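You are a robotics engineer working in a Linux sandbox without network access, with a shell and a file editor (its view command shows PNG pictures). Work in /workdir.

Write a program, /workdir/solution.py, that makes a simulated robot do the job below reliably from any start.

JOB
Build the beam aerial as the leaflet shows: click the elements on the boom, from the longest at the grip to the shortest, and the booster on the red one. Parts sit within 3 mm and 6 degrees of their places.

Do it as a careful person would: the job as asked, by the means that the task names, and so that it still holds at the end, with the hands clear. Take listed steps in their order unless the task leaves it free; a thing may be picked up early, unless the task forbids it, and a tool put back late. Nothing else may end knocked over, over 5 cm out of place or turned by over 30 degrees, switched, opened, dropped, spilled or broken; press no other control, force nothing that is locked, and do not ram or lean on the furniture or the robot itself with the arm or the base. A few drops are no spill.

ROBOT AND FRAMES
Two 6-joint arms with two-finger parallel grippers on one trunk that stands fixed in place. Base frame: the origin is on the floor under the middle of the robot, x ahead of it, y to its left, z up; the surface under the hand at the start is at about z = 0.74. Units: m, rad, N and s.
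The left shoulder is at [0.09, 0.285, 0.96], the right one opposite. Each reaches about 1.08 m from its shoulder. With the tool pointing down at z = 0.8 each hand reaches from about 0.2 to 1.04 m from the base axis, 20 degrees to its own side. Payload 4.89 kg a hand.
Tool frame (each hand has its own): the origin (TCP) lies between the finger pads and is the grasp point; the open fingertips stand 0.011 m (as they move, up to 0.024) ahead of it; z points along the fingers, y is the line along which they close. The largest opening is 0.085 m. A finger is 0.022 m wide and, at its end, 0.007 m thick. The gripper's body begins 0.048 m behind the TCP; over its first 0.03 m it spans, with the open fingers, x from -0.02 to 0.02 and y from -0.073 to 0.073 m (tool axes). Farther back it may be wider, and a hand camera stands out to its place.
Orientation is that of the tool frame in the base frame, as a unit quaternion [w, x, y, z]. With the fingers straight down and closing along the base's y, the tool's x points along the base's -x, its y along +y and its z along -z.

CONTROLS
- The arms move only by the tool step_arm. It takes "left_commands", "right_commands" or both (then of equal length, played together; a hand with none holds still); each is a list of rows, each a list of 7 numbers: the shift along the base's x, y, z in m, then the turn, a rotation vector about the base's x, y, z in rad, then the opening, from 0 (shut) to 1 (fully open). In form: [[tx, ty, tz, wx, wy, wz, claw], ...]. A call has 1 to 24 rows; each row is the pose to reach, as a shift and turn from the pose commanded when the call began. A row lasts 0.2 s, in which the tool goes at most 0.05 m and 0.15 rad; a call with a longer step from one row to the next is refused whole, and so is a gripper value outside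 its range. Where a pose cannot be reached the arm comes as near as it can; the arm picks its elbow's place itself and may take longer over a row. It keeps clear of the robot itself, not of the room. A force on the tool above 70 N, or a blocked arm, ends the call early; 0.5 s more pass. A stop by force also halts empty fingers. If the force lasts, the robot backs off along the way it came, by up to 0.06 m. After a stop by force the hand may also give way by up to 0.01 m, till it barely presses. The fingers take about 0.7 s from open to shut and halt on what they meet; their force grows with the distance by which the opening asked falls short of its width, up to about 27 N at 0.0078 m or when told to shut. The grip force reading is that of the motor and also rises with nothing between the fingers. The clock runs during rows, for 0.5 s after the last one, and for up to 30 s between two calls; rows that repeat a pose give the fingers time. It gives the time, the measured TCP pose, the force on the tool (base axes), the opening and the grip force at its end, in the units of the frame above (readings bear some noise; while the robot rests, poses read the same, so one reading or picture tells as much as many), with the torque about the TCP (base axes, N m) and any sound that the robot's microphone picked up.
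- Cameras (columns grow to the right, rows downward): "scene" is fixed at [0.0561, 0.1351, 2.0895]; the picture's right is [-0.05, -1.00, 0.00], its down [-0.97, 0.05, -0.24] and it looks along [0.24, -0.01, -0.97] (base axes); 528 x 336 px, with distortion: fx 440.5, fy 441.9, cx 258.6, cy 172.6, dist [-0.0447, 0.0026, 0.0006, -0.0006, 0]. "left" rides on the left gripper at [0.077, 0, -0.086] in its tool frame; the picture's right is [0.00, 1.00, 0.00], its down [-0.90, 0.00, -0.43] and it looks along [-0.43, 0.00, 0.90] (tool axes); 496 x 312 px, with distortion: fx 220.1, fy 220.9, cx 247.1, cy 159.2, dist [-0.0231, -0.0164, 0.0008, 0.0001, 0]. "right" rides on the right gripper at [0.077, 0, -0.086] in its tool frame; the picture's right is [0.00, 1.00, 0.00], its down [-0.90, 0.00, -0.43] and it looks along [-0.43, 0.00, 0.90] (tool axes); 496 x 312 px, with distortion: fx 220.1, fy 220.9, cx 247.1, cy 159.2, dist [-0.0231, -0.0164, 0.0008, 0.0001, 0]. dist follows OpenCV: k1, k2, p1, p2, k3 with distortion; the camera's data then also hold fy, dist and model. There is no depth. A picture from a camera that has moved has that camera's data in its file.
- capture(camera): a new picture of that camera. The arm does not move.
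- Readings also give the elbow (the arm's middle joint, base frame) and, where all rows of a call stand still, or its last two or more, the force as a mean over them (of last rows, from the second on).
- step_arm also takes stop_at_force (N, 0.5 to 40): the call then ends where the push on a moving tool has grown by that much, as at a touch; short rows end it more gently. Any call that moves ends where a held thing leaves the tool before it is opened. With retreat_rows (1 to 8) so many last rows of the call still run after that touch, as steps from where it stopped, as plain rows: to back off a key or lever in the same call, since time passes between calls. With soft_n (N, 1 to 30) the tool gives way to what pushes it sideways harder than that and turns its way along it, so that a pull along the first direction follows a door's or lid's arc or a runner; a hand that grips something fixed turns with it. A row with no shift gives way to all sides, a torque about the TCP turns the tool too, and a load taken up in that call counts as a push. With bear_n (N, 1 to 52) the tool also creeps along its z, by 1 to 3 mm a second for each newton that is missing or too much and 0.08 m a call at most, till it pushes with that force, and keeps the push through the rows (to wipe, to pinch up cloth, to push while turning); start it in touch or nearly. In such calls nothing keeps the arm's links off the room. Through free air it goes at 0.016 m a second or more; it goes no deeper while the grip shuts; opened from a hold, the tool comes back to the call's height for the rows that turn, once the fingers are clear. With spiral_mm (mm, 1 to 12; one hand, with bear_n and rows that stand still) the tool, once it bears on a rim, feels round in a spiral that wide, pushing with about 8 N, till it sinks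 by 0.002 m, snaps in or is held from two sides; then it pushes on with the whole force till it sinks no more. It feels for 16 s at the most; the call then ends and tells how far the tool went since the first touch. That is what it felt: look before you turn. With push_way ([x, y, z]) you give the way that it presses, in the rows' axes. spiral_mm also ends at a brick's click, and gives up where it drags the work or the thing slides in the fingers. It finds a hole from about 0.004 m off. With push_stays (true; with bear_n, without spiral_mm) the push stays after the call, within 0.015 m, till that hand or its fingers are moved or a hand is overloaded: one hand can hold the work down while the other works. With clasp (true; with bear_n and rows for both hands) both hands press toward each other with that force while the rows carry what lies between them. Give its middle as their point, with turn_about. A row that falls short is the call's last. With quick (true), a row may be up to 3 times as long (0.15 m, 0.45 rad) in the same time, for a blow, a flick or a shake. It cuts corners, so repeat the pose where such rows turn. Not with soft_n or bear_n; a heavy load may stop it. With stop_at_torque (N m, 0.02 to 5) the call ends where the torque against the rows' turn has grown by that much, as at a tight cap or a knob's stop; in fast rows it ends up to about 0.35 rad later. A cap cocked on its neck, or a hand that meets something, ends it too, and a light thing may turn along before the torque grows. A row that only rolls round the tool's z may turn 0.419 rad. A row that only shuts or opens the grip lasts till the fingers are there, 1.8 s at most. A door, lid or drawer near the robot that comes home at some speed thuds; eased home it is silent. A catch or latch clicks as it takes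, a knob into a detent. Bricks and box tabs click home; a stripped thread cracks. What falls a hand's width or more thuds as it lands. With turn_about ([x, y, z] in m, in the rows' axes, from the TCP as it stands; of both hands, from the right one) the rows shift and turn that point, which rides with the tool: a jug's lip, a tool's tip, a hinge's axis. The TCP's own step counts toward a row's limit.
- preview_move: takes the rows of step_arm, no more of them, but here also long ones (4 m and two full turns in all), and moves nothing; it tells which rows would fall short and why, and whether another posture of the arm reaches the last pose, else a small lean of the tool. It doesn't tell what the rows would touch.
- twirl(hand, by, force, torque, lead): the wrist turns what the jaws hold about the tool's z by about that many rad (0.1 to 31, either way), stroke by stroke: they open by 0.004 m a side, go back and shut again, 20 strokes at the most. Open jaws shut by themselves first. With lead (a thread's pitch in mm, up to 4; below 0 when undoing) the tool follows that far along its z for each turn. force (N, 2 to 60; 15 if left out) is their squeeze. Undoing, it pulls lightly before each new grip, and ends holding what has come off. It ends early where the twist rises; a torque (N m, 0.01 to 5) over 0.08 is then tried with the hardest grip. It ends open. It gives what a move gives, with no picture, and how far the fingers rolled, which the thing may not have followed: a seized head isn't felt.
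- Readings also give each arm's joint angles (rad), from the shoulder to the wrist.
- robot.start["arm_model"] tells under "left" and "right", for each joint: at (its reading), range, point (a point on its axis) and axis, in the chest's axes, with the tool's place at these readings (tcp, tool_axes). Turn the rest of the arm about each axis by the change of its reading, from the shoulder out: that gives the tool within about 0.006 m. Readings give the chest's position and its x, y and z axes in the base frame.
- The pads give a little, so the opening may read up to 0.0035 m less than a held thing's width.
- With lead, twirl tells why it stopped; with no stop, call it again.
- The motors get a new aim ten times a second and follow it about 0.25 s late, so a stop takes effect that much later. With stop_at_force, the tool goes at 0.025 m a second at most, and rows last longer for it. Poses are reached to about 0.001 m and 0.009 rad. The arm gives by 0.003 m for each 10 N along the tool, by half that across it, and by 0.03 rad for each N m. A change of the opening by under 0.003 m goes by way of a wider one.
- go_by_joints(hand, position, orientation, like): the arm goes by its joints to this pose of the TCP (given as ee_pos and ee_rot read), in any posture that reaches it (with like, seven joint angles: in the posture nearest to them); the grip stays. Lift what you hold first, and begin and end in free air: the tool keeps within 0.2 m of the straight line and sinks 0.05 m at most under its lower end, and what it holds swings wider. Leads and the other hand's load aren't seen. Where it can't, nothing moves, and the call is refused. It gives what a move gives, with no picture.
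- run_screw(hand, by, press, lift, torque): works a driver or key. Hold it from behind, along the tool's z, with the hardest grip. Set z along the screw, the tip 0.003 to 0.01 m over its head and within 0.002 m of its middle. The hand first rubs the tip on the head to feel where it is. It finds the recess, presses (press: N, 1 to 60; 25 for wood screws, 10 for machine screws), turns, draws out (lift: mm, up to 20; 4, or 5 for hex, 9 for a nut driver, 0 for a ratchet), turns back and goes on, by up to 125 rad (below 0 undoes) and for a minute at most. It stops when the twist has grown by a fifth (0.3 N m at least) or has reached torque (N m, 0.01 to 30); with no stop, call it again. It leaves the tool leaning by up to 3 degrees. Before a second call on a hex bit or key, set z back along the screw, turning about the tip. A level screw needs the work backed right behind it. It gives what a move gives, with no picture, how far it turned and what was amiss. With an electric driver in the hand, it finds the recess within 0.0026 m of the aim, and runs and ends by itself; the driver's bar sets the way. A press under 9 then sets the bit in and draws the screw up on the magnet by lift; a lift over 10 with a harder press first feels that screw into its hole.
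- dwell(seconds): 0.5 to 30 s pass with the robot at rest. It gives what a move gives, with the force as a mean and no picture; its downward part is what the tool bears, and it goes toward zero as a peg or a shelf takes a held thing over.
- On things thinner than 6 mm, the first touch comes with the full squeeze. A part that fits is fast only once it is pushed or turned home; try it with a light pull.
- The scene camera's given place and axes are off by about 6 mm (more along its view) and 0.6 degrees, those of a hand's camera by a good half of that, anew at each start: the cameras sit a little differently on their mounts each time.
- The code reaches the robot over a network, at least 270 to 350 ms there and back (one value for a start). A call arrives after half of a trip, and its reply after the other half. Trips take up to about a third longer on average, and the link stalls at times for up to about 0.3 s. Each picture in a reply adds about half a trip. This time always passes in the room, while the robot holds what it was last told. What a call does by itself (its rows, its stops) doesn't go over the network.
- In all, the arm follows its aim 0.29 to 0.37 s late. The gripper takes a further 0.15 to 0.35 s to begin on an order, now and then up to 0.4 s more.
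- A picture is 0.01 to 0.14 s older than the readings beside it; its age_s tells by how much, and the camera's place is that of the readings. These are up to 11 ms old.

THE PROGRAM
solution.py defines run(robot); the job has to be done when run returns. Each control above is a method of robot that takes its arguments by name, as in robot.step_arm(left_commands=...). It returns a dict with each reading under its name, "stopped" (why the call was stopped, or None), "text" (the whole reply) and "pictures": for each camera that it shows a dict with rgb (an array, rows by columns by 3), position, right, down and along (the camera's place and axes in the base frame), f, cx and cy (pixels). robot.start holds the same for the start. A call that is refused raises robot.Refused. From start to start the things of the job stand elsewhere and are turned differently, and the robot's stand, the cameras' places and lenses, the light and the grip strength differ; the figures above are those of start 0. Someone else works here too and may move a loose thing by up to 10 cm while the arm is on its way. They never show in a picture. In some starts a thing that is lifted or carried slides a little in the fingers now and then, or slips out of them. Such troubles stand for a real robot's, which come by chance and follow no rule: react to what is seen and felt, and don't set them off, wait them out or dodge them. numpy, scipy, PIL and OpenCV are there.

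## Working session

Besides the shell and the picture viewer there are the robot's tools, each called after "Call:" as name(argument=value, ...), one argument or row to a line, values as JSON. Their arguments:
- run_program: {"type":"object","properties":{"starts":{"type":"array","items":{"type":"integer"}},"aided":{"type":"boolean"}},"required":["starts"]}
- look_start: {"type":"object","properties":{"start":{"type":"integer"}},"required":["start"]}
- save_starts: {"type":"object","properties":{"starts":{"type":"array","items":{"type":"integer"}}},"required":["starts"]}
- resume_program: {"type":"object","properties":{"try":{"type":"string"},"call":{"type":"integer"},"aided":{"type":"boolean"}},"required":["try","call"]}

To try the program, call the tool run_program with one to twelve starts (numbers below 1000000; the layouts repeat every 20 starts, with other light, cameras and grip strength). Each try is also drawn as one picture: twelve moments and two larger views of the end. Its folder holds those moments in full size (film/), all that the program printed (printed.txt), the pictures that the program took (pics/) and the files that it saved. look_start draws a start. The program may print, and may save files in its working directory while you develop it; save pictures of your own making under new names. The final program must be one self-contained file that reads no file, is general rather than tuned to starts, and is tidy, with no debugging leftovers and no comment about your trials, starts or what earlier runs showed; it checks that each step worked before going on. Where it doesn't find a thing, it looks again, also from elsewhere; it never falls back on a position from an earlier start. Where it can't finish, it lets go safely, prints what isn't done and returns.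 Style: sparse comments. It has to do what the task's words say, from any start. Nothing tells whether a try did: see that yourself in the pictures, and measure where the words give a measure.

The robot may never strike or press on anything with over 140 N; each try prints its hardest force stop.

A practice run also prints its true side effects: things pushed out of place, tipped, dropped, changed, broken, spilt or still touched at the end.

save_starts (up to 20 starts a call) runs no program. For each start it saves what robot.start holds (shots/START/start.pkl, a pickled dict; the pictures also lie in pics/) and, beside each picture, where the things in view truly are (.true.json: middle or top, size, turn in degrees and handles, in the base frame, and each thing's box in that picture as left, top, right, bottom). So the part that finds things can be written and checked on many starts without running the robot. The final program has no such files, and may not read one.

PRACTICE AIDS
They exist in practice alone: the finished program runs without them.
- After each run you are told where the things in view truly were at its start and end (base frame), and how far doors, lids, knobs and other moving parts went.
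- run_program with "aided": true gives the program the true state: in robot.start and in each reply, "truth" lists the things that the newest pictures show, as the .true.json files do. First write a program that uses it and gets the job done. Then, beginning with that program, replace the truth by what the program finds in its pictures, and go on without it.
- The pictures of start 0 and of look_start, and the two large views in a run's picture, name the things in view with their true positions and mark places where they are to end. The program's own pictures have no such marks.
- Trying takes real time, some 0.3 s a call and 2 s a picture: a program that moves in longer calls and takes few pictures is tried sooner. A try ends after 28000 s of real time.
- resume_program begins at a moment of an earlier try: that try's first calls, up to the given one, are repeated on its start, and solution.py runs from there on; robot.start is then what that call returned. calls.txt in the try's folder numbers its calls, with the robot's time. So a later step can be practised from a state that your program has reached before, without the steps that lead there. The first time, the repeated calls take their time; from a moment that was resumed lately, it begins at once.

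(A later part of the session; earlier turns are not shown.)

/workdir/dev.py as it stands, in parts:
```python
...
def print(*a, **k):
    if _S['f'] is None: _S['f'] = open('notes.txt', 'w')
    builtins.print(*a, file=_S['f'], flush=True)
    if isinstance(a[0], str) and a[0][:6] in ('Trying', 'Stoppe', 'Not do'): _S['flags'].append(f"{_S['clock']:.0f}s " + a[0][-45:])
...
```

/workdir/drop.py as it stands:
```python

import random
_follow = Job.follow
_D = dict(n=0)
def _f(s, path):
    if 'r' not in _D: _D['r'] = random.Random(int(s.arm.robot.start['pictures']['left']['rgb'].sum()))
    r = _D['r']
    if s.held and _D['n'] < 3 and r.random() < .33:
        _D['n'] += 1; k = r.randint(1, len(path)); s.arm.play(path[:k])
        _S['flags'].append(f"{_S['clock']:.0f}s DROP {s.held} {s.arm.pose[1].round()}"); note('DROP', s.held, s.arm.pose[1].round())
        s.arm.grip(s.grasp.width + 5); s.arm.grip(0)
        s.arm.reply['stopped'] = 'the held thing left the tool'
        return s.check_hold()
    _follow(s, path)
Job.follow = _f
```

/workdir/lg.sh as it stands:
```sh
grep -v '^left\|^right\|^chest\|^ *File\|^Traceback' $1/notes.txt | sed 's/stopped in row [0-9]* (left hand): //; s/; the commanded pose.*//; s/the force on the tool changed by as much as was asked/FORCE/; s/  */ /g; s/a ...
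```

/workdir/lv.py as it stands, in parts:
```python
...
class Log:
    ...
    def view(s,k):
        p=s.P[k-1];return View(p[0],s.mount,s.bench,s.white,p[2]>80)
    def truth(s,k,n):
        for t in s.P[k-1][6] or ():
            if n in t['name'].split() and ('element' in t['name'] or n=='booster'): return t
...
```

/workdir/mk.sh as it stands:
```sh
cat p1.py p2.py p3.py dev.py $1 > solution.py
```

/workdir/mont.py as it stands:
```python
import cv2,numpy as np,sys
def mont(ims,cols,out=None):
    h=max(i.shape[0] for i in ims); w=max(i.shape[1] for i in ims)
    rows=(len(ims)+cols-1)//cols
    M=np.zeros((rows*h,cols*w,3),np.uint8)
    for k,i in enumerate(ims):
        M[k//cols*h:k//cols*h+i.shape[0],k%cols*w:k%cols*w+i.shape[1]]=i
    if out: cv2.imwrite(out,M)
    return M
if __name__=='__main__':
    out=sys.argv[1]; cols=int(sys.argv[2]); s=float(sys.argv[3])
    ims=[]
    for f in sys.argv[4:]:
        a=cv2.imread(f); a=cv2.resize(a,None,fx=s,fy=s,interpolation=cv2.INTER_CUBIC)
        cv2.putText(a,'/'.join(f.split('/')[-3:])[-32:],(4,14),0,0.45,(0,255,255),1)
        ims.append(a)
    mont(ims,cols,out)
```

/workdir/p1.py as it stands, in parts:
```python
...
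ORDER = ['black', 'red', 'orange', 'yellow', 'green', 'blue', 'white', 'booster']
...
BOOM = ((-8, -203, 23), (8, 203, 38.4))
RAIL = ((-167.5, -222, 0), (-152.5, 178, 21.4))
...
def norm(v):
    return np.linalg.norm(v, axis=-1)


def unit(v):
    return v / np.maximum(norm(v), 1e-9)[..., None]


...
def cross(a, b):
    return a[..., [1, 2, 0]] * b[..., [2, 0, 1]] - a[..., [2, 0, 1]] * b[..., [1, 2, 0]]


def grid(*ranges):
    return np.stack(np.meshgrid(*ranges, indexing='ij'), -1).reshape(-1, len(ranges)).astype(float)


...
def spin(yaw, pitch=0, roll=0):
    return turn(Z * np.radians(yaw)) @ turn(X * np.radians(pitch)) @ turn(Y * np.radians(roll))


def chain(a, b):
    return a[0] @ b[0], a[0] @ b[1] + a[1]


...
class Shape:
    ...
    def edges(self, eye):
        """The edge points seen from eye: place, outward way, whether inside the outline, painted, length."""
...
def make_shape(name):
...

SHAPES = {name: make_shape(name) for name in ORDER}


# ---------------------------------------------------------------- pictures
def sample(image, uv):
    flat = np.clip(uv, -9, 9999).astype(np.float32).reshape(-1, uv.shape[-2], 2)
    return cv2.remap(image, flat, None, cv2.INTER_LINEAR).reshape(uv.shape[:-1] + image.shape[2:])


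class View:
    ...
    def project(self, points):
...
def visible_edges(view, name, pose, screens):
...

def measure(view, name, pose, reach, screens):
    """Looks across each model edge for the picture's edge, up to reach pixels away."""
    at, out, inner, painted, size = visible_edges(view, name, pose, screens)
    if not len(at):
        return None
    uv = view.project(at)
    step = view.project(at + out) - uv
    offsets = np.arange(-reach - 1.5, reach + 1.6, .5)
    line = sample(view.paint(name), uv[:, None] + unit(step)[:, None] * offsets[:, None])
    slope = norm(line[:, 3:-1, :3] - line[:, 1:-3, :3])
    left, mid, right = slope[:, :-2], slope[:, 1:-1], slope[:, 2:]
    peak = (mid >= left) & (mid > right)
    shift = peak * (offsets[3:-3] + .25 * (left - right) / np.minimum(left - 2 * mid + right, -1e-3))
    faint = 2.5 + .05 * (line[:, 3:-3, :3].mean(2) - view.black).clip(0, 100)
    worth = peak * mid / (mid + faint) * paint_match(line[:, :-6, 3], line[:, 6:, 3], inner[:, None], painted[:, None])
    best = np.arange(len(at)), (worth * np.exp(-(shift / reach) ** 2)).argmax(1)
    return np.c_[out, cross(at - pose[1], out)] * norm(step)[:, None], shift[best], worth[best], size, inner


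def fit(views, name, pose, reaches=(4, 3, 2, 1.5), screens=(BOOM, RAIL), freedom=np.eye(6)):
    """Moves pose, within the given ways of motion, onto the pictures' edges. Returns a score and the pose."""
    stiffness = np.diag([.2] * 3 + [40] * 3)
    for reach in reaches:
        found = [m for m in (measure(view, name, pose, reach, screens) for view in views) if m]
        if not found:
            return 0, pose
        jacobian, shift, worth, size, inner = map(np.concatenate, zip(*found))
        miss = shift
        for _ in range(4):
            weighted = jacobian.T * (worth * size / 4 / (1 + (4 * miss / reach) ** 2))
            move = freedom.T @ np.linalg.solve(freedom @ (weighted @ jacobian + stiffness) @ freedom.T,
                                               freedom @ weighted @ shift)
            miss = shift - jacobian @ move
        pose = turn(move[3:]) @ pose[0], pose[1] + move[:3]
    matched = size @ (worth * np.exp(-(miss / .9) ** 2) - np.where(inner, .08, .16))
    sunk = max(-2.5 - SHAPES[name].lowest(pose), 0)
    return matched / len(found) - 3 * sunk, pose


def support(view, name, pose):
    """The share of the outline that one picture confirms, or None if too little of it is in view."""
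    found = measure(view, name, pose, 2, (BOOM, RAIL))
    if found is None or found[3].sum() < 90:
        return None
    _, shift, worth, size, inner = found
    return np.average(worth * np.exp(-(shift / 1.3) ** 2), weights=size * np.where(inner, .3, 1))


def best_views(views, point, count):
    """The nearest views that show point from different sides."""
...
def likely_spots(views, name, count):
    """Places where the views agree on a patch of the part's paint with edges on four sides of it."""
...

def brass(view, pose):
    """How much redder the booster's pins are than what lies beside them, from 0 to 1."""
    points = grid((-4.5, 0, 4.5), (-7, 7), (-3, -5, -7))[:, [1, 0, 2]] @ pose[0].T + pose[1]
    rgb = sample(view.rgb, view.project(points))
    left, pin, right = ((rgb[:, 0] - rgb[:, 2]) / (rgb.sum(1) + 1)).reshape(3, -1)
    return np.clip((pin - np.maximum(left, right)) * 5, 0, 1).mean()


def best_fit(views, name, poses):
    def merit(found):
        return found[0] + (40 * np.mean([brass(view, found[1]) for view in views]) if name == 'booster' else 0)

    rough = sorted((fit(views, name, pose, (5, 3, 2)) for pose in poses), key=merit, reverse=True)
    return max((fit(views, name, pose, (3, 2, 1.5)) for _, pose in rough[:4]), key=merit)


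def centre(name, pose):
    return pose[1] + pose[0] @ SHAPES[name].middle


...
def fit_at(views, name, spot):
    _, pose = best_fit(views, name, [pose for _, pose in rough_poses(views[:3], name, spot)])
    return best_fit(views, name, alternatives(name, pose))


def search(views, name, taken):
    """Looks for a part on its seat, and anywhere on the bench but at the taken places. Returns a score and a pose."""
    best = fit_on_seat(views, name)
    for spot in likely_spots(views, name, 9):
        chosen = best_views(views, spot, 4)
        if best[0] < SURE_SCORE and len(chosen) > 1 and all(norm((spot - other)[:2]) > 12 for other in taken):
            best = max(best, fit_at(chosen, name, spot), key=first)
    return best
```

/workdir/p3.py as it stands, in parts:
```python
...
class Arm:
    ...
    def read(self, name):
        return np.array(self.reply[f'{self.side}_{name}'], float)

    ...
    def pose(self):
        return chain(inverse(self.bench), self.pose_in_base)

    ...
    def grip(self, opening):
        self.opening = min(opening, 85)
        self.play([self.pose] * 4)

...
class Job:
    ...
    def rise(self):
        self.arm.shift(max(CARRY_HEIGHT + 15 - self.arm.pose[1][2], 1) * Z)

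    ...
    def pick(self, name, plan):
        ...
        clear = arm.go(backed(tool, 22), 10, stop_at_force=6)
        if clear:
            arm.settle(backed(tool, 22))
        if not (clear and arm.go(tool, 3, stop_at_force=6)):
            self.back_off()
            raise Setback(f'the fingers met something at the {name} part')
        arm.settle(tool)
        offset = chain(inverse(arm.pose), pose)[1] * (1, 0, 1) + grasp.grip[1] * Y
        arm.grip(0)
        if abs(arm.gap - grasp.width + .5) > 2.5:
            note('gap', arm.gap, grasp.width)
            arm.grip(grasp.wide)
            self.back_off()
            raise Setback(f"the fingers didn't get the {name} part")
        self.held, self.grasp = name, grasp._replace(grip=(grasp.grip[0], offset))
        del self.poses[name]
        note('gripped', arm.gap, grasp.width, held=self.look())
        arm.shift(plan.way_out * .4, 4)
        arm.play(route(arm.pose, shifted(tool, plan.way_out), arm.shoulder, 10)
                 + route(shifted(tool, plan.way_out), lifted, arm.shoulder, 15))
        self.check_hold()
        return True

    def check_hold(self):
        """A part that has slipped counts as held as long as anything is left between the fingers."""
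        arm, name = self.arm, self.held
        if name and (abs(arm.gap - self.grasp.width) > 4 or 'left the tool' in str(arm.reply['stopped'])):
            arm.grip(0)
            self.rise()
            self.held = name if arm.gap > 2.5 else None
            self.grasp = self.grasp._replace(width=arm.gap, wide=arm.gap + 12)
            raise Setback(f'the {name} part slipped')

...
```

```bash
cd /workdir; for s in 89 92 93; do echo == $s; sh lg.sh runs/020_start$s | grep 'black' | sed -n '6,16p' | cut -c1-120; done; python3 - <<'E'
from lv import *
def crop(L,k,pt,half=60,s=2.4):
    v=L.view(k);uv=v.project(pt);M=np.array([[-s,0,s*half+s*uv[0]],[0,-s,s*half+s*uv[1]]])
    return cv2.warpAffine(np.ascontiguousarray(v.picture['rgb'][:,:,::-1]),M,(int(2*half*s),)*2,flags=cv2.INTER_CUBIC)
rows=[]
for run in ('020_start89','020_start92'):
    L=Log(run);t=[L.truth(k,'black') for k in range(18,30) if L.truth(k,'black')][-1];print(t)
    pt=(np.array(t['centre'])*1000-L.bench[1])@L.bench[0];print(pt)
    V=[L.view(k) for k in range(20,32)];ch=best_views(V,pt,4)
    rows.append(np.hstack([crop(L,20+V.index(v),pt) for v in ch]))
cv2.imwrite('v/k.png',np.vstack(rows))
E
```

```text
== 89
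[134s p21] search black 1 [-63. -15. 41.] [ 2 -21 -3] ERR [40.5 6.3 25.5] -143
[184s p33] search black 30 [113. -8. 40.] [ 0 -6 122] ERR [218.3 12.4 21. ] -42
[226s p36] inspect black 15 [0.22 0.25 0.2 ] [116. -38. 34.] [ 5 3 169] ERR [219.8 -16.5 14. ] 4
[279s p48] search black 16 [-279. 142. 27.] [174 -15 -52] ERR [-173.5 162.7 11. ] -111
[330s p60] search black 27 [114. -11. 39.] [ 15 11 119] ERR [219.2 10.8 20. ] -46
[368s p63] inspect black 25 [0.27 0.35 0.35] [-9. 4. 31.] [ 0 0 41] ERR [95.5 24.5 15.2] -123
[420s p75] search black 19 [-278. 140. 29.] [ 4 -11 52] ERR [-173. 161.7 13.1] -112
[471s p87] search black 26 [121. -9. 42.] [ 2 -4 -147] ERR [222.7 12. 22.6] -18
[513s p90] inspect black 18 [0.22 0.3 0.17] [120. -9. 35.] [ 5 -1 -125] ERR [220.8 11.5 15.9] -39
[567s p102] search black 6 [ 10. -368. 25.] [ 114 18 -178] ERR [ 112.4 -347.3 4.6] -2
[618s p114] search black 27 [113. -10. 40.] [ 18 15 118] ERR [218. 11.5 21.3] -47
== 92
[136s p21] search black 26 [-280. 118. 13.] [ 0 -1 -44] ERR [-280.1 16.7 -33.4] -46
[171s p24] inspect black 7 [0.2 0.14 0.24] [-282. 117. 7.] [ 0 0 32] ERR [-278.8 15. -38.4] -58
[225s p36] search black 9 [110. 105. 3.] [ 10 8 102] ERR [113.8 4.4 -44.9] 12
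[279s p48] search black 9 [109. 108. 5.] [ 12 11 103] ERR [112.5 6.5 -43.2] 13
[333s p60] search black 28 [105. 114. 9.] [ 6 2 105] ERR [109.1 12.6 -39.2] 15
[389s p72] search black 5 [119. 135. 9.] [168 -14 -25] ERR [121.7 33. -36.7] -61
[441s p84] search black 32 [105. 112. 10.] [ 7 5 104] ERR [108.8 10.5 -38.7] 14
[495s p96] search black 15 [107. 129. 5.] [ 8 6 102] ERR [110.9 28.1 -43.1] 12
[548s p108] search black 25 [106. 112. 9.] [ 7 5 106] ERR [109.6 11. -39.6] 16
Trying again: the black part wasn't found.
[580s p113] search black -3 [-295. 118. 32.] [ 61 -16 -3] ERR [-294.6 16.5 -13. ] -73
== 93
[143s p21] search black -3 [ -73. -178. 50.] [ 69 -17 171] ERR [ -29.2 -298.1 21.6] 81
[197s p33] search black 13 [124. 107. 7.] [ 15 14 -69] ERR [164.8 -13.2 -18.6] -10
[253s p45] search black 25 [114. 102. 8.] [ 4 0 105] ERR [160. -17.3 -18.9] 26
[310s p57] search black 19 [-42. 120. 23.] [ 90 -19 -8] ERR [ 0.8 -0.3 -1.1] -58
[363s p69] search black 32 [125. 104. 5.] [ 2 -2 -68] ERR [166.3 -15.4 -20.3] -11
[417s p81] search black 24 [-43. 123. 25.] [ 93 -23 -82] ERR [ 0.2 0.6 -1.2] 4
[443s p84] inspect black 37 [0.31 0.28 0.29] [-43. 123. 25.] [ 93 -23 -77] ERR [ 0.3 0.3 -0.6] -1
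[443s p84] seat black cost 4.8 w 25.8 12.0 lean 39 45 to [ 0. 122. 38.] [-90 0 0] out [ 0. 0. 40.]
[489s p86] DROP black [-37. 102. 104.]
Trying again: the black part slipped.
[536s p98] search black 32 [-46. 123. 10.] [ 2 0 63] ERR [ 0.9 0.9 -0.7] 1
{'name': 'black element', 'centre': [0.437, 0.192, 0.758], 'size': [0.018, 0.126, 0.027], 'yaw': 92.0, 'tilt': 164, 'foot_top_z': [0.731, 0.785]}
[-103.2   -20.9    17.65]
{'name': 'black element', 'centre': [0.538, 0.214, 0.788], 'size': [0.018, 0.126, 0.027], 'yaw': -48.0, 'tilt': 90, 'foot_top_z': [0.779, 0.797]}
[ -1.53 101.61  47.78]
```

View /workdir/v/k.png

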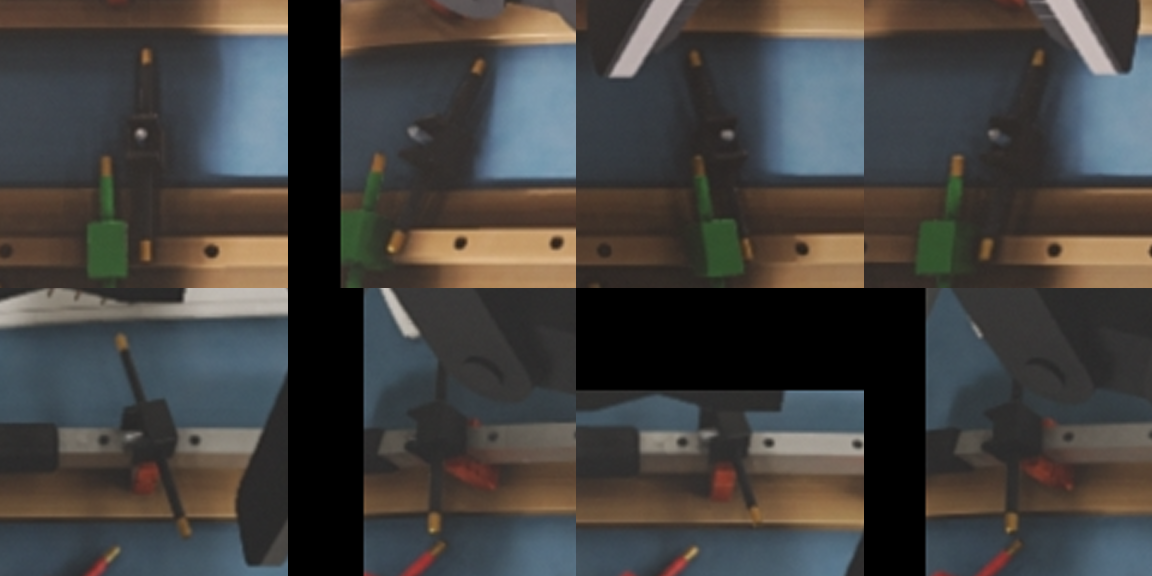

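```bash
cd /workdir && sh mk.sh && cat > t4.py <<'E'
from lv import *
CASES=[('020_start89',17,21),('020_start89',22,33),('020_start89',37,48),('020_start92',17,21),('020_start92',25,36),('020_start92',37,48),('020_start93',17,21),('020_start93',22,33),('020_start93',34,45)]
def job(c):
    run,a,b=c;L=Log(run);t=[L.truth(k,'black') for k in range(a,b+1) if L.truth(k,'black')][-1]
    pt=(np.array(t['centre'])*1000-L.bench[1])@L.bench[0];V=[L.view(k) for k in range(a,b+1)]
    S=likely_spots(V,'black',60);r=[(i,s.round()) for i,s in enumerate(S) if norm((s-pt)[:2])<14][:1]
    ch=best_views(V,pt,4);sc,p=fit_at(ch,'black',pt)
    print(c,pt.round(),t['tilt'],'rank',r,'fit_at true spot',round(sc),(centre('black',p)-pt).round(),Rotation.from_matrix(p[0]).as_euler('ZXY',degrees=True).round(),flush=True)
if __name__=='__main__':
    from multiprocessing import Pool
    Pool(2).map(job,CASES,1)
E
python3 t4.py
```

```text
('020_start89', 17, 21) [-103.  -21.   18.] 164 rank [(9, array([-102.,  -20.,   19.]))] fit_at true spot 19 [-2.  0.  2.] [ 90.  12. 145.]
('020_start89', 22, 33) [-103.  -21.   18.] 164 rank [(7, array([-102.,  -20.,   19.]))] fit_at true spot -8 [-5. -6. -4.] [ 85.  15. -59.]
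('020_start92', 17, 21) [ -2. 102.  48.] 90 rank [(25, array([  2., 100.,  47.]))] fit_at true spot 67 [ 1. -6. -0.] [104.  -0. -90.]
('020_start89', 37, 48) [-103.  -21.   18.] 164 rank [(11, array([-100.,  -22.,    8.]))] fit_at true spot 14 [-1. -5. -2.] [  87.   14. -152.]
('020_start92', 25, 36) [ -2. 102.  48.] 90 rank [(19, array([  8., 100.,  47.]))] fit_at true spot 104 [ 1. -5. -1.] [104.  -0. -92.]
('020_start92', 37, 48) [ -2. 102.  48.] 90 rank [(12, array([  8., 100.,  47.]))] fit_at true spot 107 [ 1. -5. -1.] [104.   0. -92.]
('020_start93', 17, 21) [-43. 120.  26.] 79 rank [(20, array([-35., 122.,   8.]))] fit_at true spot 15 [  5.  -4. -13.] [  -5.   -6. -171.]
('020_start93', 22, 33) [-43. 120.  26.] 79 rank [(4, array([-52., 125.,  47.]))] fit_at true spot 21 [-0. -4.  1.] [ 91. -21. -84.]
('020_start93', 34, 45) [-43. 120.  26.] 79 rank [(8, array([-48., 122.,  30.]))] fit_at true spot 27 [-0. -5.  1.] [ 93. -22. -76.]
```

```bash
cd /workdir && python3 - <<'E'
s=open('p1.py').read()
def rep(a,b):
    global s
    assert s.count(a)==1,(s.count(a),a)
    s=s.replace(a,b)
a=s.index('def brass(view, pose):');b=s.index('def centre(name, pose):')
s=s[:a]+'''def best_fit(views, name, poses):
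    rough = sorted((fit(views, name, pose, (5, 3, 2)) for pose in poses), key=first, reverse=True)
    return max((fit(views, name, pose, (3, 2, 1.5)) for _, pose in rough[:4]), key=first)


'''+s[b:]
rep('''def fit(views, name, pose, reaches=(4, 3, 2, 1.5), screens=(BOOM, RAIL), freedom=np.eye(6)):
    """Moves pose, within the given ways of motion, onto the pictures' edges. Returns a score and the pose."""
''','''def brass(view, name, pose):
    """How much redder a dark part's brass pins are than what lies beside them, from 0 to 1."""
    axis, points = BRASS[name]
    points = points @ pose[0].T + pose[1]
    aside = 5 * unit(cross(points - view.eye, pose[0] @ axis))
    rgb = sample(view.rgb, view.project(np.array([points - aside, points, points + aside])))
    left, pin, right = (rgb[..., 0] - rgb[..., 2]) / (rgb.sum(2) + 1)
    return np.clip((pin - np.maximum(left, right)) * 5, 0, 1).mean()


def fit(views, name, pose, reaches=(4, 3, 2, 1.5)):
    """Moves pose onto the pictures' edges. Returns a score and the pose."""
''')
rep("measure(view, name, pose, reach, screens) for view","measure(view, name, pose, reach) for view")
rep("def measure(view, name, pose, reach, screens):","def measure(view, name, pose, reach):")
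rep("size = visible_edges(view, name, pose, screens)","size = visible_edges(view, name, pose, (BOOM, RAIL))")
rep("measure(view, name, pose, 2, (BOOM, RAIL))","measure(view, name, pose, 2)")
rep('''            move = freedom.T @ np.linalg.solve(freedom @ (weighted @ jacobian + stiffness) @ freedom.T,
                                               freedom @ weighted @ shift)
''','''            move = np.linalg.solve(weighted @ jacobian + stiffness, weighted @ shift)
''')
rep('''    return matched / len(found) - 3 * sunk, pose
''','''    pins = np.mean([brass(view, name, pose) for view in views]) if name in BRASS else 0
    return matched / len(found) + 35 * pins - 3 * sunk, pose
''')
rep('''SHAPES = {name: make_shape(name) for name in ORDER}
''','''SHAPES = {name: make_shape(name) for name in ORDER}
BRASS = {'black': (Y, grid([0], (-60, -58, -56, 56, 58, 60), [6])), 'booster': (Z, grid((-7, 7), [0], (-3, -5, -7)))}
''')
open('p1.py','w').write(s)
E
sh mk.sh; cat > t5.py <<'E'
from lv import *
import glob,time
from t4 import CASES
def job(c):
    run,a,b,names=c;L=Log(run);V=[L.view(k) for k in range(a,b+1)];o=[]
    for n in names:
        t=[L.truth(k,n) for k in range(a,b+1) if L.truth(k,n)][-1];pt=(np.array(t['centre'])*1000-L.bench[1])@L.bench[0]
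        T,F=(0,-1),(0,-1,0);t0=time.time()
        for i,spot in enumerate(likely_spots(V,n,30)):
            ch=best_views(V,spot,4)
            if len(ch)<2: continue
            sc,p=fit_at(ch,n,spot);e=norm((centre(n,p)-pt)[:2])
            if e<10: T=max(T,(round(sc),i))
            elif e>25: F=max(F,(round(sc),i,str(centre(n,p).round().astype(int)).replace('  ',' ')))
        o.append(f'{n[:3]} {T[0]}#{T[1]} / {F[0]}#{F[1]} {F[2] if F[0]>38 or F[0]>T[0]-10 else ""}')
    print(run[-2:],a,' | '.join(o),flush=True)
if __name__=='__main__':
    from multiprocessing import Pool
    C=[(*c,['black']) for c in CASES]+[(r[5:],2,11,['black','booster']) for r in sorted(glob.glob('runs/019*')+glob.glob('runs/020*'))]
    Pool(2).map(job,C,1)
E
time python3 t5.py
```

```text
89 17 bla 28#9 / 30#6 [-216  45  18]
89 22 bla 0#-1 / 30#3 [120 -9 36]
92 17 bla 86#25 / 26#1 
89 37 bla 10#11 / 30#3 [116 -9 36]
92 25 bla 100#19 / 11#29 
92 37 bla 120#12 / 12#20 
93 17 bla 14#20 / 17#0 [ -66 -188  20]
93 22 bla 27#4 / 27#14 [120 123  7]
93 34 bla 34#8 / 26#10 [119 123  5]
42 2 bla 143#0 / 6#10  | boo 95#0 / 27#17 
58 2 bla 135#0 / 24#21  | boo 99#1 / 34#8 
59 2 bla 163#0 / 19#7  | boo 125#0 / 53#9 [ 87 -25 13]
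62 2 bla 119#0 / 22#20  | boo 90#0 / 22#11 
63 2 bla 123#0 / 30#26  | boo 68#0 / 33#14 
65 2 bla 138#0 / 35#2  | boo 101#5 / 48#13 [ 55 -12 21]
67 2 bla 130#0 / 22#15  | boo 64#1 / 39#16 [ 122 -111  16]
70 2 bla 147#0 / 14#29  | boo 69#0 / 20#27 
Still running in the background as job /tmp/bash_jobs.1000/703097a2f45c (pid 5269).
```

```bash
sleep 420; tail -n +18 /tmp/bash_jobs.1000/703097a2f45c/stdout; cat /tmp/bash_jobs.1000/703097a2f45c/stderr | tail -4
```

```text
74 2 bla 136#0 / 11#13  | boo 95#4 / 40#25 [ 98 -36 12]
77 2 bla 142#0 / 0#22  | boo 73#0 / 33#4 
79 2 bla 165#0 / 19#22  | boo 117#0 / 39#7 [ 87 -24 14]
80 2 bla 120#0 / 23#28  | boo 87#2 / 48#13 [106 -75 15]
81 2 bla 112#0 / 16#10  | boo 62#0 / 29#4 
83 2 bla 133#0 / 23#29  | boo 86#0 / 38#21 
84 2 bla 95#0 / 20#17  | boo 67#3 / 43#6 [-160  39  28]
85 2 bla 118#0 / 36#25  | boo 117#1 / 36#3 
86 2 bla 106#0 / 7#5  | boo 87#0 / 43#4 [138 -44 15]
88 2 bla 100#0 / 4#19  | boo 73#0 / 30#7 
89 2 bla 98#0 / 20#29  | boo 92#0 / 43#27 [107 -68 14]
91 2 bla 108#1 / 15#27  | boo 95#0 / 37#12 
```

```bash
cd /workdir && python3 - <<'E'
s=open('p1.py').read()
def rep(a,b):
    global s
    assert s.count(a)==1,(s.count(a),a)
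    s=s.replace(a,b)
rep('''    for spot in likely_spots(views, name, 9):
''','''    for spot in likely_spots(views, name, 20):
''')
open('p1.py','w').write(s)
s=open('p3.py').read()
rep('''            arm.grip(0)
            self.rise()
            self.held = name if arm.gap > 2.5 else None
            self.grasp = self.grasp._replace(width=arm.gap, wide=arm.gap + 12)
''','''            arm.grip(0)
            self.grasp = self.grasp._replace(width=arm.gap, wide=arm.gap + 12)
            if arm.gap < 2.5:
                x, y, _ = chain(arm.pose, self.grasp.grip)[1]
                self.poses[name], self.held = (spin(90), np.array([x, y, 50 if abs(x) < 60 else 25])), None
            self.rise()
''')
rep('''"""A part that has slipped counts as held as long as anything is left between the fingers."""''','''"""A part that has slipped is held while anything is between the fingers; else it is sought under the hand."""''')
open('p3.py','w').write(s)
s=open('drop.py').read()
rep("r.random() < .33","r.random() < (.7 if s.held == 'black' and _D['n'] < 2 else .7 if s.held == 'booster' else .05)")
rep("_D['n'] < 3 and","_D['n'] < 4 and")
open('drop.py','w').write(s)
E
sed -i 's/\[:900\]/[:600]/; s/ > 2200/ > 2000/' dev.py; sh mk.sh drop.py; python3 -c "import solution"
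```

```text
(no output)
```

Call:
run_program(
  starts=[89,92,93,94,95,96,97,98],
  aided=true,
)

```text
start 89: the program ran to its end; ended at 1425 s after 803 calls; force stops 0; side effects: none; picture: runs/021_start89/film.png
truly, at the start (base frame, m): black element middle [0.38, 0.158, 0.764], turned -90.0 degrees; red element middle [0.334, 0.317, 0.755], turned 91.0 degrees; orange element middle [0.456, 0.057, 0.753], turned 73.0 degrees; yellow element middle [0.319, 0.414, 0.753], turned 33.0 degrees; green element middle [0.38, 0.21, 0.764], turned -90.0 degrees; blue element middle [0.292, 0.091, 0.753], turned -66.0 degrees; white element middle [0.324, 0.258, 0.753], turned 104.0 degrees; signal booster middle [0.408, -0.007, 0.763], turned 18.0 degrees; aerial boom middle [0.54, 0.213, 0.771], turned -90.0 degrees; green plug middle [0.504, -0.2, 0.746], turned -90.0 degrees; leaflet middle [0.718, 0.304, 0.873], turned -85.0 degrees; green plug middle [0.504, -0.252, 0.746], turned -90.0 degrees; green lead middle [0.38, -0.226, 0.743]; black plug middle [0.502, -0.312, 0.746], turned -90.0 degrees
truly, at the end (base frame, m): black element middle [0.54, 0.335, 0.782], turned -90.0 degrees; red element middle [0.54, 0.285, 0.784], turned 90.0 degrees; orange element middle [0.54, 0.233, 0.782], turned 90.0 degrees; yellow element middle [0.54, 0.181, 0.782], turned 91.0 degrees; green element middle [0.54, 0.129, 0.782], turned -90.0 degrees; blue element middle [0.54, 0.077, 0.782], turned -90.0 degrees; white element middle [0.54, 0.025, 0.782], turned 90.0 degrees; signal booster middle [0.54, 0.285, 0.807], turned 90.0 degrees; aerial boom middle [0.54, 0.213, 0.771], turned -90.0 degrees; leaflet middle [0.718, 0.304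, 0.873], turned -85.0 degrees; black plug middle [0.502, -0.364, 0.746], turned -90.0 degrees; black plug middle [0.502, -0.312, 0.746], turned -90.0 degrees; black lead middle [0.38, -0.338, 0.743]; wiring chart middle [0.829, -0.39, 0.903], turned -90.0 degrees; green plug middle [0.504, -0.252, 0.746], turned -90.0 degrees
real 2009 seated 8 clicks 8 | 114s DROP black [-114.   -5.  101.]; 123s Trying again: the black part slipped.; 178s aside green 0; 236s seat black 6; 274s DROP black [-14.  82.  91.]; 282s Trying again: the black part slipped.; 293s gone green; 381s inspect black ERR [-188.  -67.   -4.] -11; 597s gone green; 784s gripped yellow ERR [ 0. -0. -1.] -4; 1144s DROP booster [-64. -73. 114.]; 1152s Trying again: the booster part slipped.; 1178s aside booster 3; 1231s DROP booster [-81.  -3. 119.]; 1240s Trying again: the booster part slipped.; 1251s aside booster 0

start 92: the program ran to its end; ended at 795 s after 503 calls; force stops 0; side effects: none; picture: runs/021_start92/film.png
truly, at the start (base frame, m): black element middle [0.38, 0.058, 0.764], turned -90.0 degrees; red element middle [0.446, 0.264, 0.752], turned -133.0 degrees; orange element middle [0.3, -0.008, 0.753], turned 49.0 degrees; yellow element middle [0.302, 0.31, 0.753], turned 30.0 degrees; green element middle [0.311, 0.103, 0.753], turned -91.0 degrees; blue element middle [0.427, 0.022, 0.752], turned -18.0 degrees; white element middle [0.38, 0.162, 0.764], turned -90.0 degrees; signal booster middle [0.381, -0.146, 0.757], turned 119.0 degrees; aerial boom middle [0.54, 0.113, 0.771], turned -90.0 degrees; leaflet middle [0.76, 0.113, 0.873], turned -86.0 degrees; green plug middle [0.504, -0.3, 0.746], turned -90.0 degrees
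truly, at the end (base frame, m): black element middle [0.54, 0.235, 0.782], turned -90.0 degrees; red element middle [0.54, 0.185, 0.784], turned -89.0 degrees; orange element middle [0.54, 0.133, 0.782], turned 90.0 degrees; yellow element middle [0.54, 0.081, 0.782], turned 90.0 degrees; green element middle [0.54, 0.029, 0.782], turned -90.0 degrees; blue element middle [0.54, -0.023, 0.782], turned -89.0 degrees; white element middle [0.54, -0.075, 0.782], turned -90.0 degrees; signal booster middle [0.54, 0.185, 0.807], turned 90.0 degrees; aerial boom middle [0.54, 0.113, 0.771], turned -90.0 degrees; leaflet middle [0.76, 0.113, 0.873], turned -86.0 degrees; black plug middle [0.502, -0.464, 0.746], turned -90.0 degrees; black plug middle [0.502, -0.412, 0.746], turned -90.0 degrees; green plug middle [0.504, -0.352, 0.746], turned -90.0 degrees; black lead middle [0.38, -0.438, 0.743]; green plug middle [0.504, -0.3, 0.746], turned -90.0 degrees; green lead middle [0.38, -0.326, 0.743]
real 1136 seated 8 clicks 8 | 114s DROP black [ -1. 124.  97.]; 122s Trying again: the black part slipped.; 154s press black; 178s seat red 7; 488s aside blue 3

start 93: the program ran to its end; ended at 1180 s after 714 calls; force stops 0; side effects: none; picture: runs/021_start93/film.png
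truly, at the start (base frame, m): black element middle [0.415, 0.077, 0.753], turned 3.0 degrees; red element middle [0.33, 0.214, 0.766], turned -90.0 degrees; orange element middle [0.33, -0.046, 0.764], turned -90.0 degrees; yellow element middle [0.299, 0.347, 0.753], turned 110.0 degrees; green element middle [0.265, 0.122, 0.753], turned -98.0 degrees; blue element middle [0.33, 0.006, 0.764], turned -90.0 degrees; white element middle [0.33, 0.162, 0.764], turned -90.0 degrees; signal booster middle [0.428, -0.072, 0.757], turned 119.0 degrees; leaflet middle [0.714, 0.185, 0.873], turned -86.0 degrees; aerial boom middle [0.49, 0.113, 0.771], turned -90.0 degrees; green plug middle [0.454, -0.3, 0.746], turned -90.0 degrees
truly, at the end (base frame, m): black element middle [0.49, 0.235, 0.782], turned -90.0 degrees; red element middle [0.49, 0.185, 0.784], turned -90.0 degrees; orange element middle [0.49, 0.133, 0.782], turned -90.0 degrees; yellow element middle [0.49, 0.081, 0.782], turned 90.0 degrees; green element middle [0.49, 0.029, 0.782], turned -90.0 degrees; blue element middle [0.49, -0.023, 0.782], turned -90.0 degrees; white element middle [0.49, -0.075, 0.782], turned -90.0 degrees; signal booster middle [0.49, 0.185, 0.807], turned 90.0 degrees; aerial boom middle [0.49, 0.113, 0.771], turned -90.0 degrees; leaflet middle [0.714, 0.185, 0.873], turned -86.0 degrees; black plug middle [0.452, -0.464, 0.746], turned -90.0 degrees; black plug middle [0.452, -0.412, 0.746], turned -90.0 degrees; wiring chart middle [0.779, -0.49, 0.903], turned -90.0 degrees; green plug middle [0.454, -0.352, 0.746], turned -90.0 degrees; green plug middle [0.454, -0.3, 0.746], turned -90.0 degrees; black lead middle [0.33, -0.438, 0.743]
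real 1525 seated 8 clicks 8 | 83s inspect black ERR [ 0. -0. -0.] -4; 98s aside black 5; 135s DROP black [-72. -15.  65.]; 144s Trying again: the black part slipped.; 155s inspect black ERR [ 0.  1. -1.] 4; 171s inspect black ERR [ 0.  1. -1.] 4; 196s gripped black ERR [ 0.  0. -0.] 4; 204s DROP black [-50.  30. 100.]; 213s Trying again: the black part slipped.; 240s inspect black ERR [ 1.  0. -0.] 4; 240s aside black 3; 265s gripped black ERR [-0.  0. -0.] 4; 494s DROP orange [-67. -54. 101.]; 503s Trying again: the orange part slipped.; 817s again: the blue part didn't go into its seat.; 817s put away blue 0; 884s DROP b

start 94: the program ran to its end; ended at 691 s after 460 calls; force stops 0; side effects: none; picture: runs/021_start94/film.png
truly, at the start (base frame, m): black element middle [0.461, 0.025, 0.753], turned -178.0 degrees; red element middle [0.38, 0.214, 0.766], turned -90.0 degrees; orange element middle [0.38, -0.046, 0.764], turned -90.0 degrees; yellow element middle [0.303, 0.257, 0.753], turned -80.0 degrees; green element middle [0.38, 0.11, 0.764], turned -90.0 degrees; blue element middle [0.38, 0.006, 0.764], turned -90.0 degrees; white element middle [0.38, 0.162, 0.764], turned -90.0 degrees; signal booster middle [0.394, -0.159, 0.754], turned 96.0 degrees; leaflet middle [0.736, 0.11, 0.873], turned -110.0 degrees; aerial boom middle [0.54, 0.113, 0.771], turned -90.0 degrees; green plug middle [0.504, -0.3, 0.746], turned -90.0 degrees; green plug middle [0.504, -0.352, 0.746], turned -90.0 degrees; green lead middle [0.38, -0.326, 0.743]; black plug middle [0.502, -0.412, 0.746], turned -90.0 degrees
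truly, at the end (base frame, m): black element middle [0.54, 0.235, 0.782], turned -90.0 degrees; red element middle [0.54, 0.185, 0.784], turned -90.0 degrees; orange element middle [0.54, 0.133, 0.782], turned -90.0 degrees; yellow element middle [0.54, 0.081, 0.782], turned -90.0 degrees; green element middle [0.54, 0.029, 0.782], turned -90.0 degrees; blue element middle [0.54, -0.023, 0.782], turned -90.0 degrees; white element middle [0.54, -0.075, 0.782], turned -90.0 degrees; signal booster middle [0.54, 0.185, 0.807], turned 90.0 degrees; aerial boom middle [0.54, 0.113, 0.771], turned -90.0 degrees; leaflet middle [0.736, 0.11, 0.873], turned -110.0 degrees; black plug middle [0.502, -0.464, 0.746], turned -90.0 degrees; black plug middle [0.502, -0.412, 0.746], turned -90.0 degrees; green plug middle [0.504, -0.352, 0.746], turned -90.0 degrees; black lead middle [0.38, -0.438, 0.743]; green plug middle [0.504, -0.3, 0.746], turned -90.0 degrees; green lead middle [0.38, -0.326, 0.743]
real 977 seated 8 clicks 8 | 270s over seat orange ERR [-0.  0.  3.] -1; 559s over seat white ERR [-0.  0.  4.] -2

start 95: the program ran to its end; ended at 1201 s after 752 calls; force stops 0; side effects: none; picture: runs/021_start95/film.png
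truly, at the start (base frame, m): black element middle [0.48, 0.158, 0.764], turned -90.0 degrees; red element middle [0.421, 0.297, 0.755], turned 86.0 degrees; orange element middle [0.419, 0.028, 0.753], turned 9.0 degrees; yellow element middle [0.534, 0.428, 0.753], turned -115.0 degrees; green element middle [0.431, 0.224, 0.754], turned -18.0 degrees; blue element middle [0.48, 0.106, 0.764], turned -90.0 degrees; white element middle [0.58, 0.238, 0.753], turned -161.0 degrees; signal booster middle [0.485, -0.045, 0.757], turned -106.0 degrees; green plug middle [0.604, -0.2, 0.746], turned -90.0 degrees; green lead middle [0.48, -0.226, 0.743]; green plug middle [0.604, -0.252, 0.746], turned -90.0 degrees; aerial boom middle [0.64, 0.213, 0.771], turned -90.0 degrees; black plug middle [0.602, -0.312, 0.746], turned -90.0 degrees; black lead middle [0.48, -0.338, 0.743]; black plug middle [0.602, -0.364, 0.746], turned -90.0 degrees; leaflet middle [0.82, 0.325, 0.873], turned -84.0 degrees
truly, at the end (base frame, m): black element middle [0.64, 0.335, 0.782], turned -90.0 degrees; red element middle [0.64, 0.285, 0.784], turned 90.0 degrees; orange element middle [0.64, 0.233, 0.782], turned 90.0 degrees; yellow element middle [0.64, 0.181, 0.782], turned -90.0 degrees; green element middle [0.64, 0.129, 0.782], turned 90.0 degrees; blue element middle [0.64, 0.077, 0.782], turned -90.0 degrees; white element middle [0.64, 0.025, 0.782], turned -90.0 degrees; signal booster middle [0.64, 0.285, 0.807], turned 90.0 degrees; aerial boom middle [0.64, 0.213, 0.771], turned -90.0 degrees; leaflet middle [0.82, 0.325, 0.873], turned -84.0 degrees; black lead middle [0.48, -0.338, 0.743]; black plug middle [0.602, -0.364, 0.746], turned -90.0 degrees; black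 plug middle [0.602, -0.312, 0.746], turned -90.0 degrees; green plug middle [0.604, -0.252, 0.746], turned -90.0 degrees; green lead middle [0.48, -0.226, 0.743]
real 1616 seated 8 clicks 8 | 113s DROP black [-45.  71.  98.]; 121s Trying again: the black part slipped.; 132s inspect black ERR [-3. -2.  8.] 137; 177s DROP black [-22.  94. 103.]; 185s Trying again: the black part slipped.; 384s Trying again: the orange part has moved.; 394s inspect orange ERR [ 226. -117.   18.] 83; 611s aside green 3; 925s DROP booster [-29.  13. 113.]; 934s Trying again: the booster part slipped.; 993s DROP booster [-58.  38. 106.]; 1002s Trying again: the booster part slipped.; 1027s inspect booster ERR [-0. -0. -1.] 4; 1027s aside booster 3; 1075s gripped booster ERR [-0.  0. -1.] 4

start 96: the program ran to its end; ended at 988 s after 617 calls; force stops 0; side effects: none; picture: runs/021_start96/film.png
truly, at the start (base frame, m): black element middle [0.38, 0.058, 0.764], turned -90.0 degrees; red element middle [0.38, 0.214, 0.766], turned -90.0 degrees; orange element middle [0.38, -0.046, 0.764], turned -90.0 degrees; yellow element middle [0.426, 0.286, 0.753], turned -60.0 degrees; green element middle [0.284, 0.073, 0.753], turned -176.0 degrees; blue element middle [0.38, 0.006, 0.764], turned -90.0 degrees; white element middle [0.404, 0.144, 0.759], turned -13.0 degrees; signal booster middle [0.348, -0.154, 0.757], turned 69.0 degrees; aerial boom middle [0.54, 0.113, 0.771], turned -90.0 degrees; leaflet middle [0.702, 0.201, 0.873], turned -93.0 degrees; green plug middle [0.504, -0.3, 0.746], turned -90.0 degrees; green plug middle [0.504, -0.352, 0.746], turned -90.0 degrees; green lead middle [0.38, -0.326, 0.743]; black plug middle [0.502, -0.412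, 0.746], turned -90.0 degrees
truly, at the end (base frame, m): black element middle [0.54, 0.235, 0.782], turned -90.0 degrees; red element middle [0.54, 0.185, 0.784], turned -90.0 degrees; orange element middle [0.54, 0.133, 0.782], turned -90.0 degrees; yellow element middle [0.54, 0.081, 0.782], turned 90.0 degrees; green element middle [0.54, 0.029, 0.782], turned -90.0 degrees; blue element middle [0.54, -0.023, 0.782], turned -90.0 degrees; white element middle [0.54, -0.075, 0.782], turned -90.0 degrees; signal booster middle [0.54, 0.185, 0.807], turned 90.0 degrees; aerial boom middle [0.54, 0.113, 0.771], turned -90.0 degrees; leaflet middle [0.702, 0.201, 0.873], turned -93.0 degrees; black plug middle [0.502, -0.464, 0.746], turned -90.0 degrees; black plug middle [0.502, -0.412, 0.746], turned -90.0 degrees; green plug middle [0.504, -0.352, 0.746], turned -90.0 degrees; black lead middle [0.38, -0.438, 0.743]; green plug middle [0.504, -0.3, 0.746], turned -90.0 degrees; green lead middle [0.38, -0.326, 0.743]
real 1383 seated 8 clicks 8 | 109s DROP black [-138.  -30.  104.]; 118s Trying again: the black part slipped.; 127s inspect black ERR [-6.  5.  5.] 70; 127s aside black 3; 153s gripped black ERR [1. 4. 3.] 46; 162s DROP black [ -93. -133.   69.]; 171s Trying again: the black part slipped.; 461s DROP yellow [-62.  85. 123.]; 464s heard: thud; 469s Trying again: the yellow part slipped.; 481s gone white; 497s aside yellow 4; 554s seat yellow 6

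start 97: the program ran to its end; ended at 1034 s after 636 calls; force stops 0; side effects: none; picture: runs/021_start97/film.png
truly, at the start (base frame, m): black element middle [0.459, 0.043, 0.753], turned -4.0 degrees; red element middle [0.332, 0.251, 0.755], turned 5.0 degrees; orange element middle [0.298, -0.071, 0.753], turned 44.0 degrees; yellow element middle [0.327, 0.301, 0.753], turned -98.0 degrees; green element middle [0.38, 0.11, 0.764], turned -90.0 degrees; blue element middle [0.38, 0.006, 0.764], turned -90.0 degrees; white element middle [0.38, 0.162, 0.764], turned -90.0 degrees; signal booster middle [0.448, -0.142, 0.757], turned 40.0 degrees; leaflet middle [0.766, -0.006, 0.873], turned -88.0 degrees; green plug middle [0.504, -0.3, 0.746], turned -90.0 degrees; aerial boom middle [0.54, 0.113, 0.771], turned -90.0 degrees; green plug middle [0.504, -0.352, 0.746], turned -90.0 degrees; green lead middle [0.38, -0.326, 0.743]; black plug middle [0.502, -0.412, 0.746], turned -90.0 degrees
truly, at the end (base frame, m): black element middle [0.54, 0.235, 0.782], turned 90.0 degrees; red element middle [0.54, 0.185, 0.784], turned 90.0 degrees; orange element middle [0.54, 0.133, 0.782], turned 90.0 degrees; yellow element middle [0.54, 0.081, 0.782], turned -90.0 degrees; green element middle [0.54, 0.029, 0.782], turned -90.0 degrees; blue element middle [0.54, -0.023, 0.782], turned -90.0 degrees; white element middle [0.54, -0.075, 0.782], turned -90.0 degrees; signal booster middle [0.54, 0.185, 0.807], turned 90.0 degrees; aerial boom middle [0.54, 0.113, 0.771], turned -90.0 degrees; black plug middle [0.502, -0.464, 0.746], turned -90.0 degrees; black plug middle [0.502, -0.412, 0.746], turned -90.0 degrees; green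 plug middle [0.504, -0.352, 0.746], turned -90.0 degrees; leaflet middle [0.766, -0.006, 0.873], turned -88.0 degrees; black lead middle [0.38, -0.438, 0.743]; green plug middle [0.504, -0.3, 0.746], turned -90.0 degrees; green lead middle [0.38, -0.326, 0.743]
real 1493 seated 8 clicks 8 | 166s aside red 3; 195s Trying again: the red part slipped.; 230s aside red 3; 395s over seat orange ERR [0. 0. 3.] 0; 715s over seat white ERR [0. 0. 3.] -1; 769s inspect booster ERR [224.  15.  43.] 74; 916s heard: snap, pop; 973s press booster; 992s press red

start 98: the program ran to its end; ended at 1287 s after 800 calls; force stops 0; side effects: none; picture: runs/021_start98/film.png
truly, at the start (base frame, m): black element middle [0.48, 0.108, 0.764], turned -90.0 degrees; red element middle [0.551, 0.27, 0.752], turned 21.0 degrees; orange element middle [0.559, -0.02, 0.753], turned 108.0 degrees; yellow element middle [0.49, 0.379, 0.753], turned -176.0 degrees; green element middle [0.48, 0.16, 0.764], turned -90.0 degrees; blue element middle [0.546, 0.068, 0.753], turned -96.0 degrees; white element middle [0.421, 0.238, 0.749], turned 70.0 degrees; signal booster middle [0.467, -0.096, 0.755], turned 26.0 degrees; green plug middle [0.604, -0.25, 0.746], turned -90.0 degrees; green plug middle [0.604, -0.302, 0.746], turned -90.0 degrees; black plug middle [0.602, -0.362, 0.746], turned -90.0 degrees; green lead middle [0.48, -0.276, 0.743]; aerial boom middle [0.64, 0.163, 0.771], turned -90.0 degrees; black plug middle [0.602, -0.414, 0.746], turned -90.0 degrees; leaflet middle [0.84, 0.228, 0.873], turned -77.0 degrees; black lead middle [0.48, -0.388, 0.743]
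truly, at the end (base frame, m): black element middle [0.64, 0.285, 0.782], turned -90.0 degrees; red element middle [0.64, 0.235, 0.784], turned -90.0 degrees; orange element middle [0.64, 0.183, 0.782], turned 90.0 degrees; yellow element middle [0.64, 0.131, 0.782], turned 90.0 degrees; green element middle [0.64, 0.079, 0.782], turned -90.0 degrees; blue element middle [0.64, 0.027, 0.782], turned -90.0 degrees; white element middle [0.64, -0.025, 0.782], turned 90.0 degrees; signal booster middle [0.64, 0.235, 0.807], turned 89.0 degrees; aerial boom middle [0.64, 0.163, 0.771], turned -90.0 degrees; leaflet middle [0.84, 0.228, 0.873], turned -77.0 degrees; black lead middle [0.48, -0.388, 0.743]; black plug middle [0.602, -0.414, 0.746], turned -90.0 degrees; black plug middle [0.602, -0.362, 0.746], turned -90.0 degrees; green plug middle [0.604, -0.302, 0.746], turned -90.0 degrees; green lead middle [0.48, -0.276, 0.743]; green plug middle [0.604, -0.25, 0.746], turned -90.0 degrees
real 1721 seated 8 clicks 8 | 106s DROP black [-114.   -4.  102.]; 114s Trying again: the black part slipped.; 172s DROP black [-18.  80.  98.]; 180s Trying again: the black part slipped.; 684s aside white 8; 849s DROP booster [-125. -174.  106.]; 856s Trying again: the booster part slipped.; 882s aside booster 5; 917s DROP booster [ -87. -237.   86.]; 925s Trying again: the booster part slipped.; 951s aside booster 5; 1010s seat booster 7; 1047s over seat booster ERR [ 0. -4. -1.] -6; 1064s in: the booster part didn't go into its seat.; 1064s put away booster 3; 1131s over seat booster ERR [-0. -1. 17.] -2; 1141s in: the
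```

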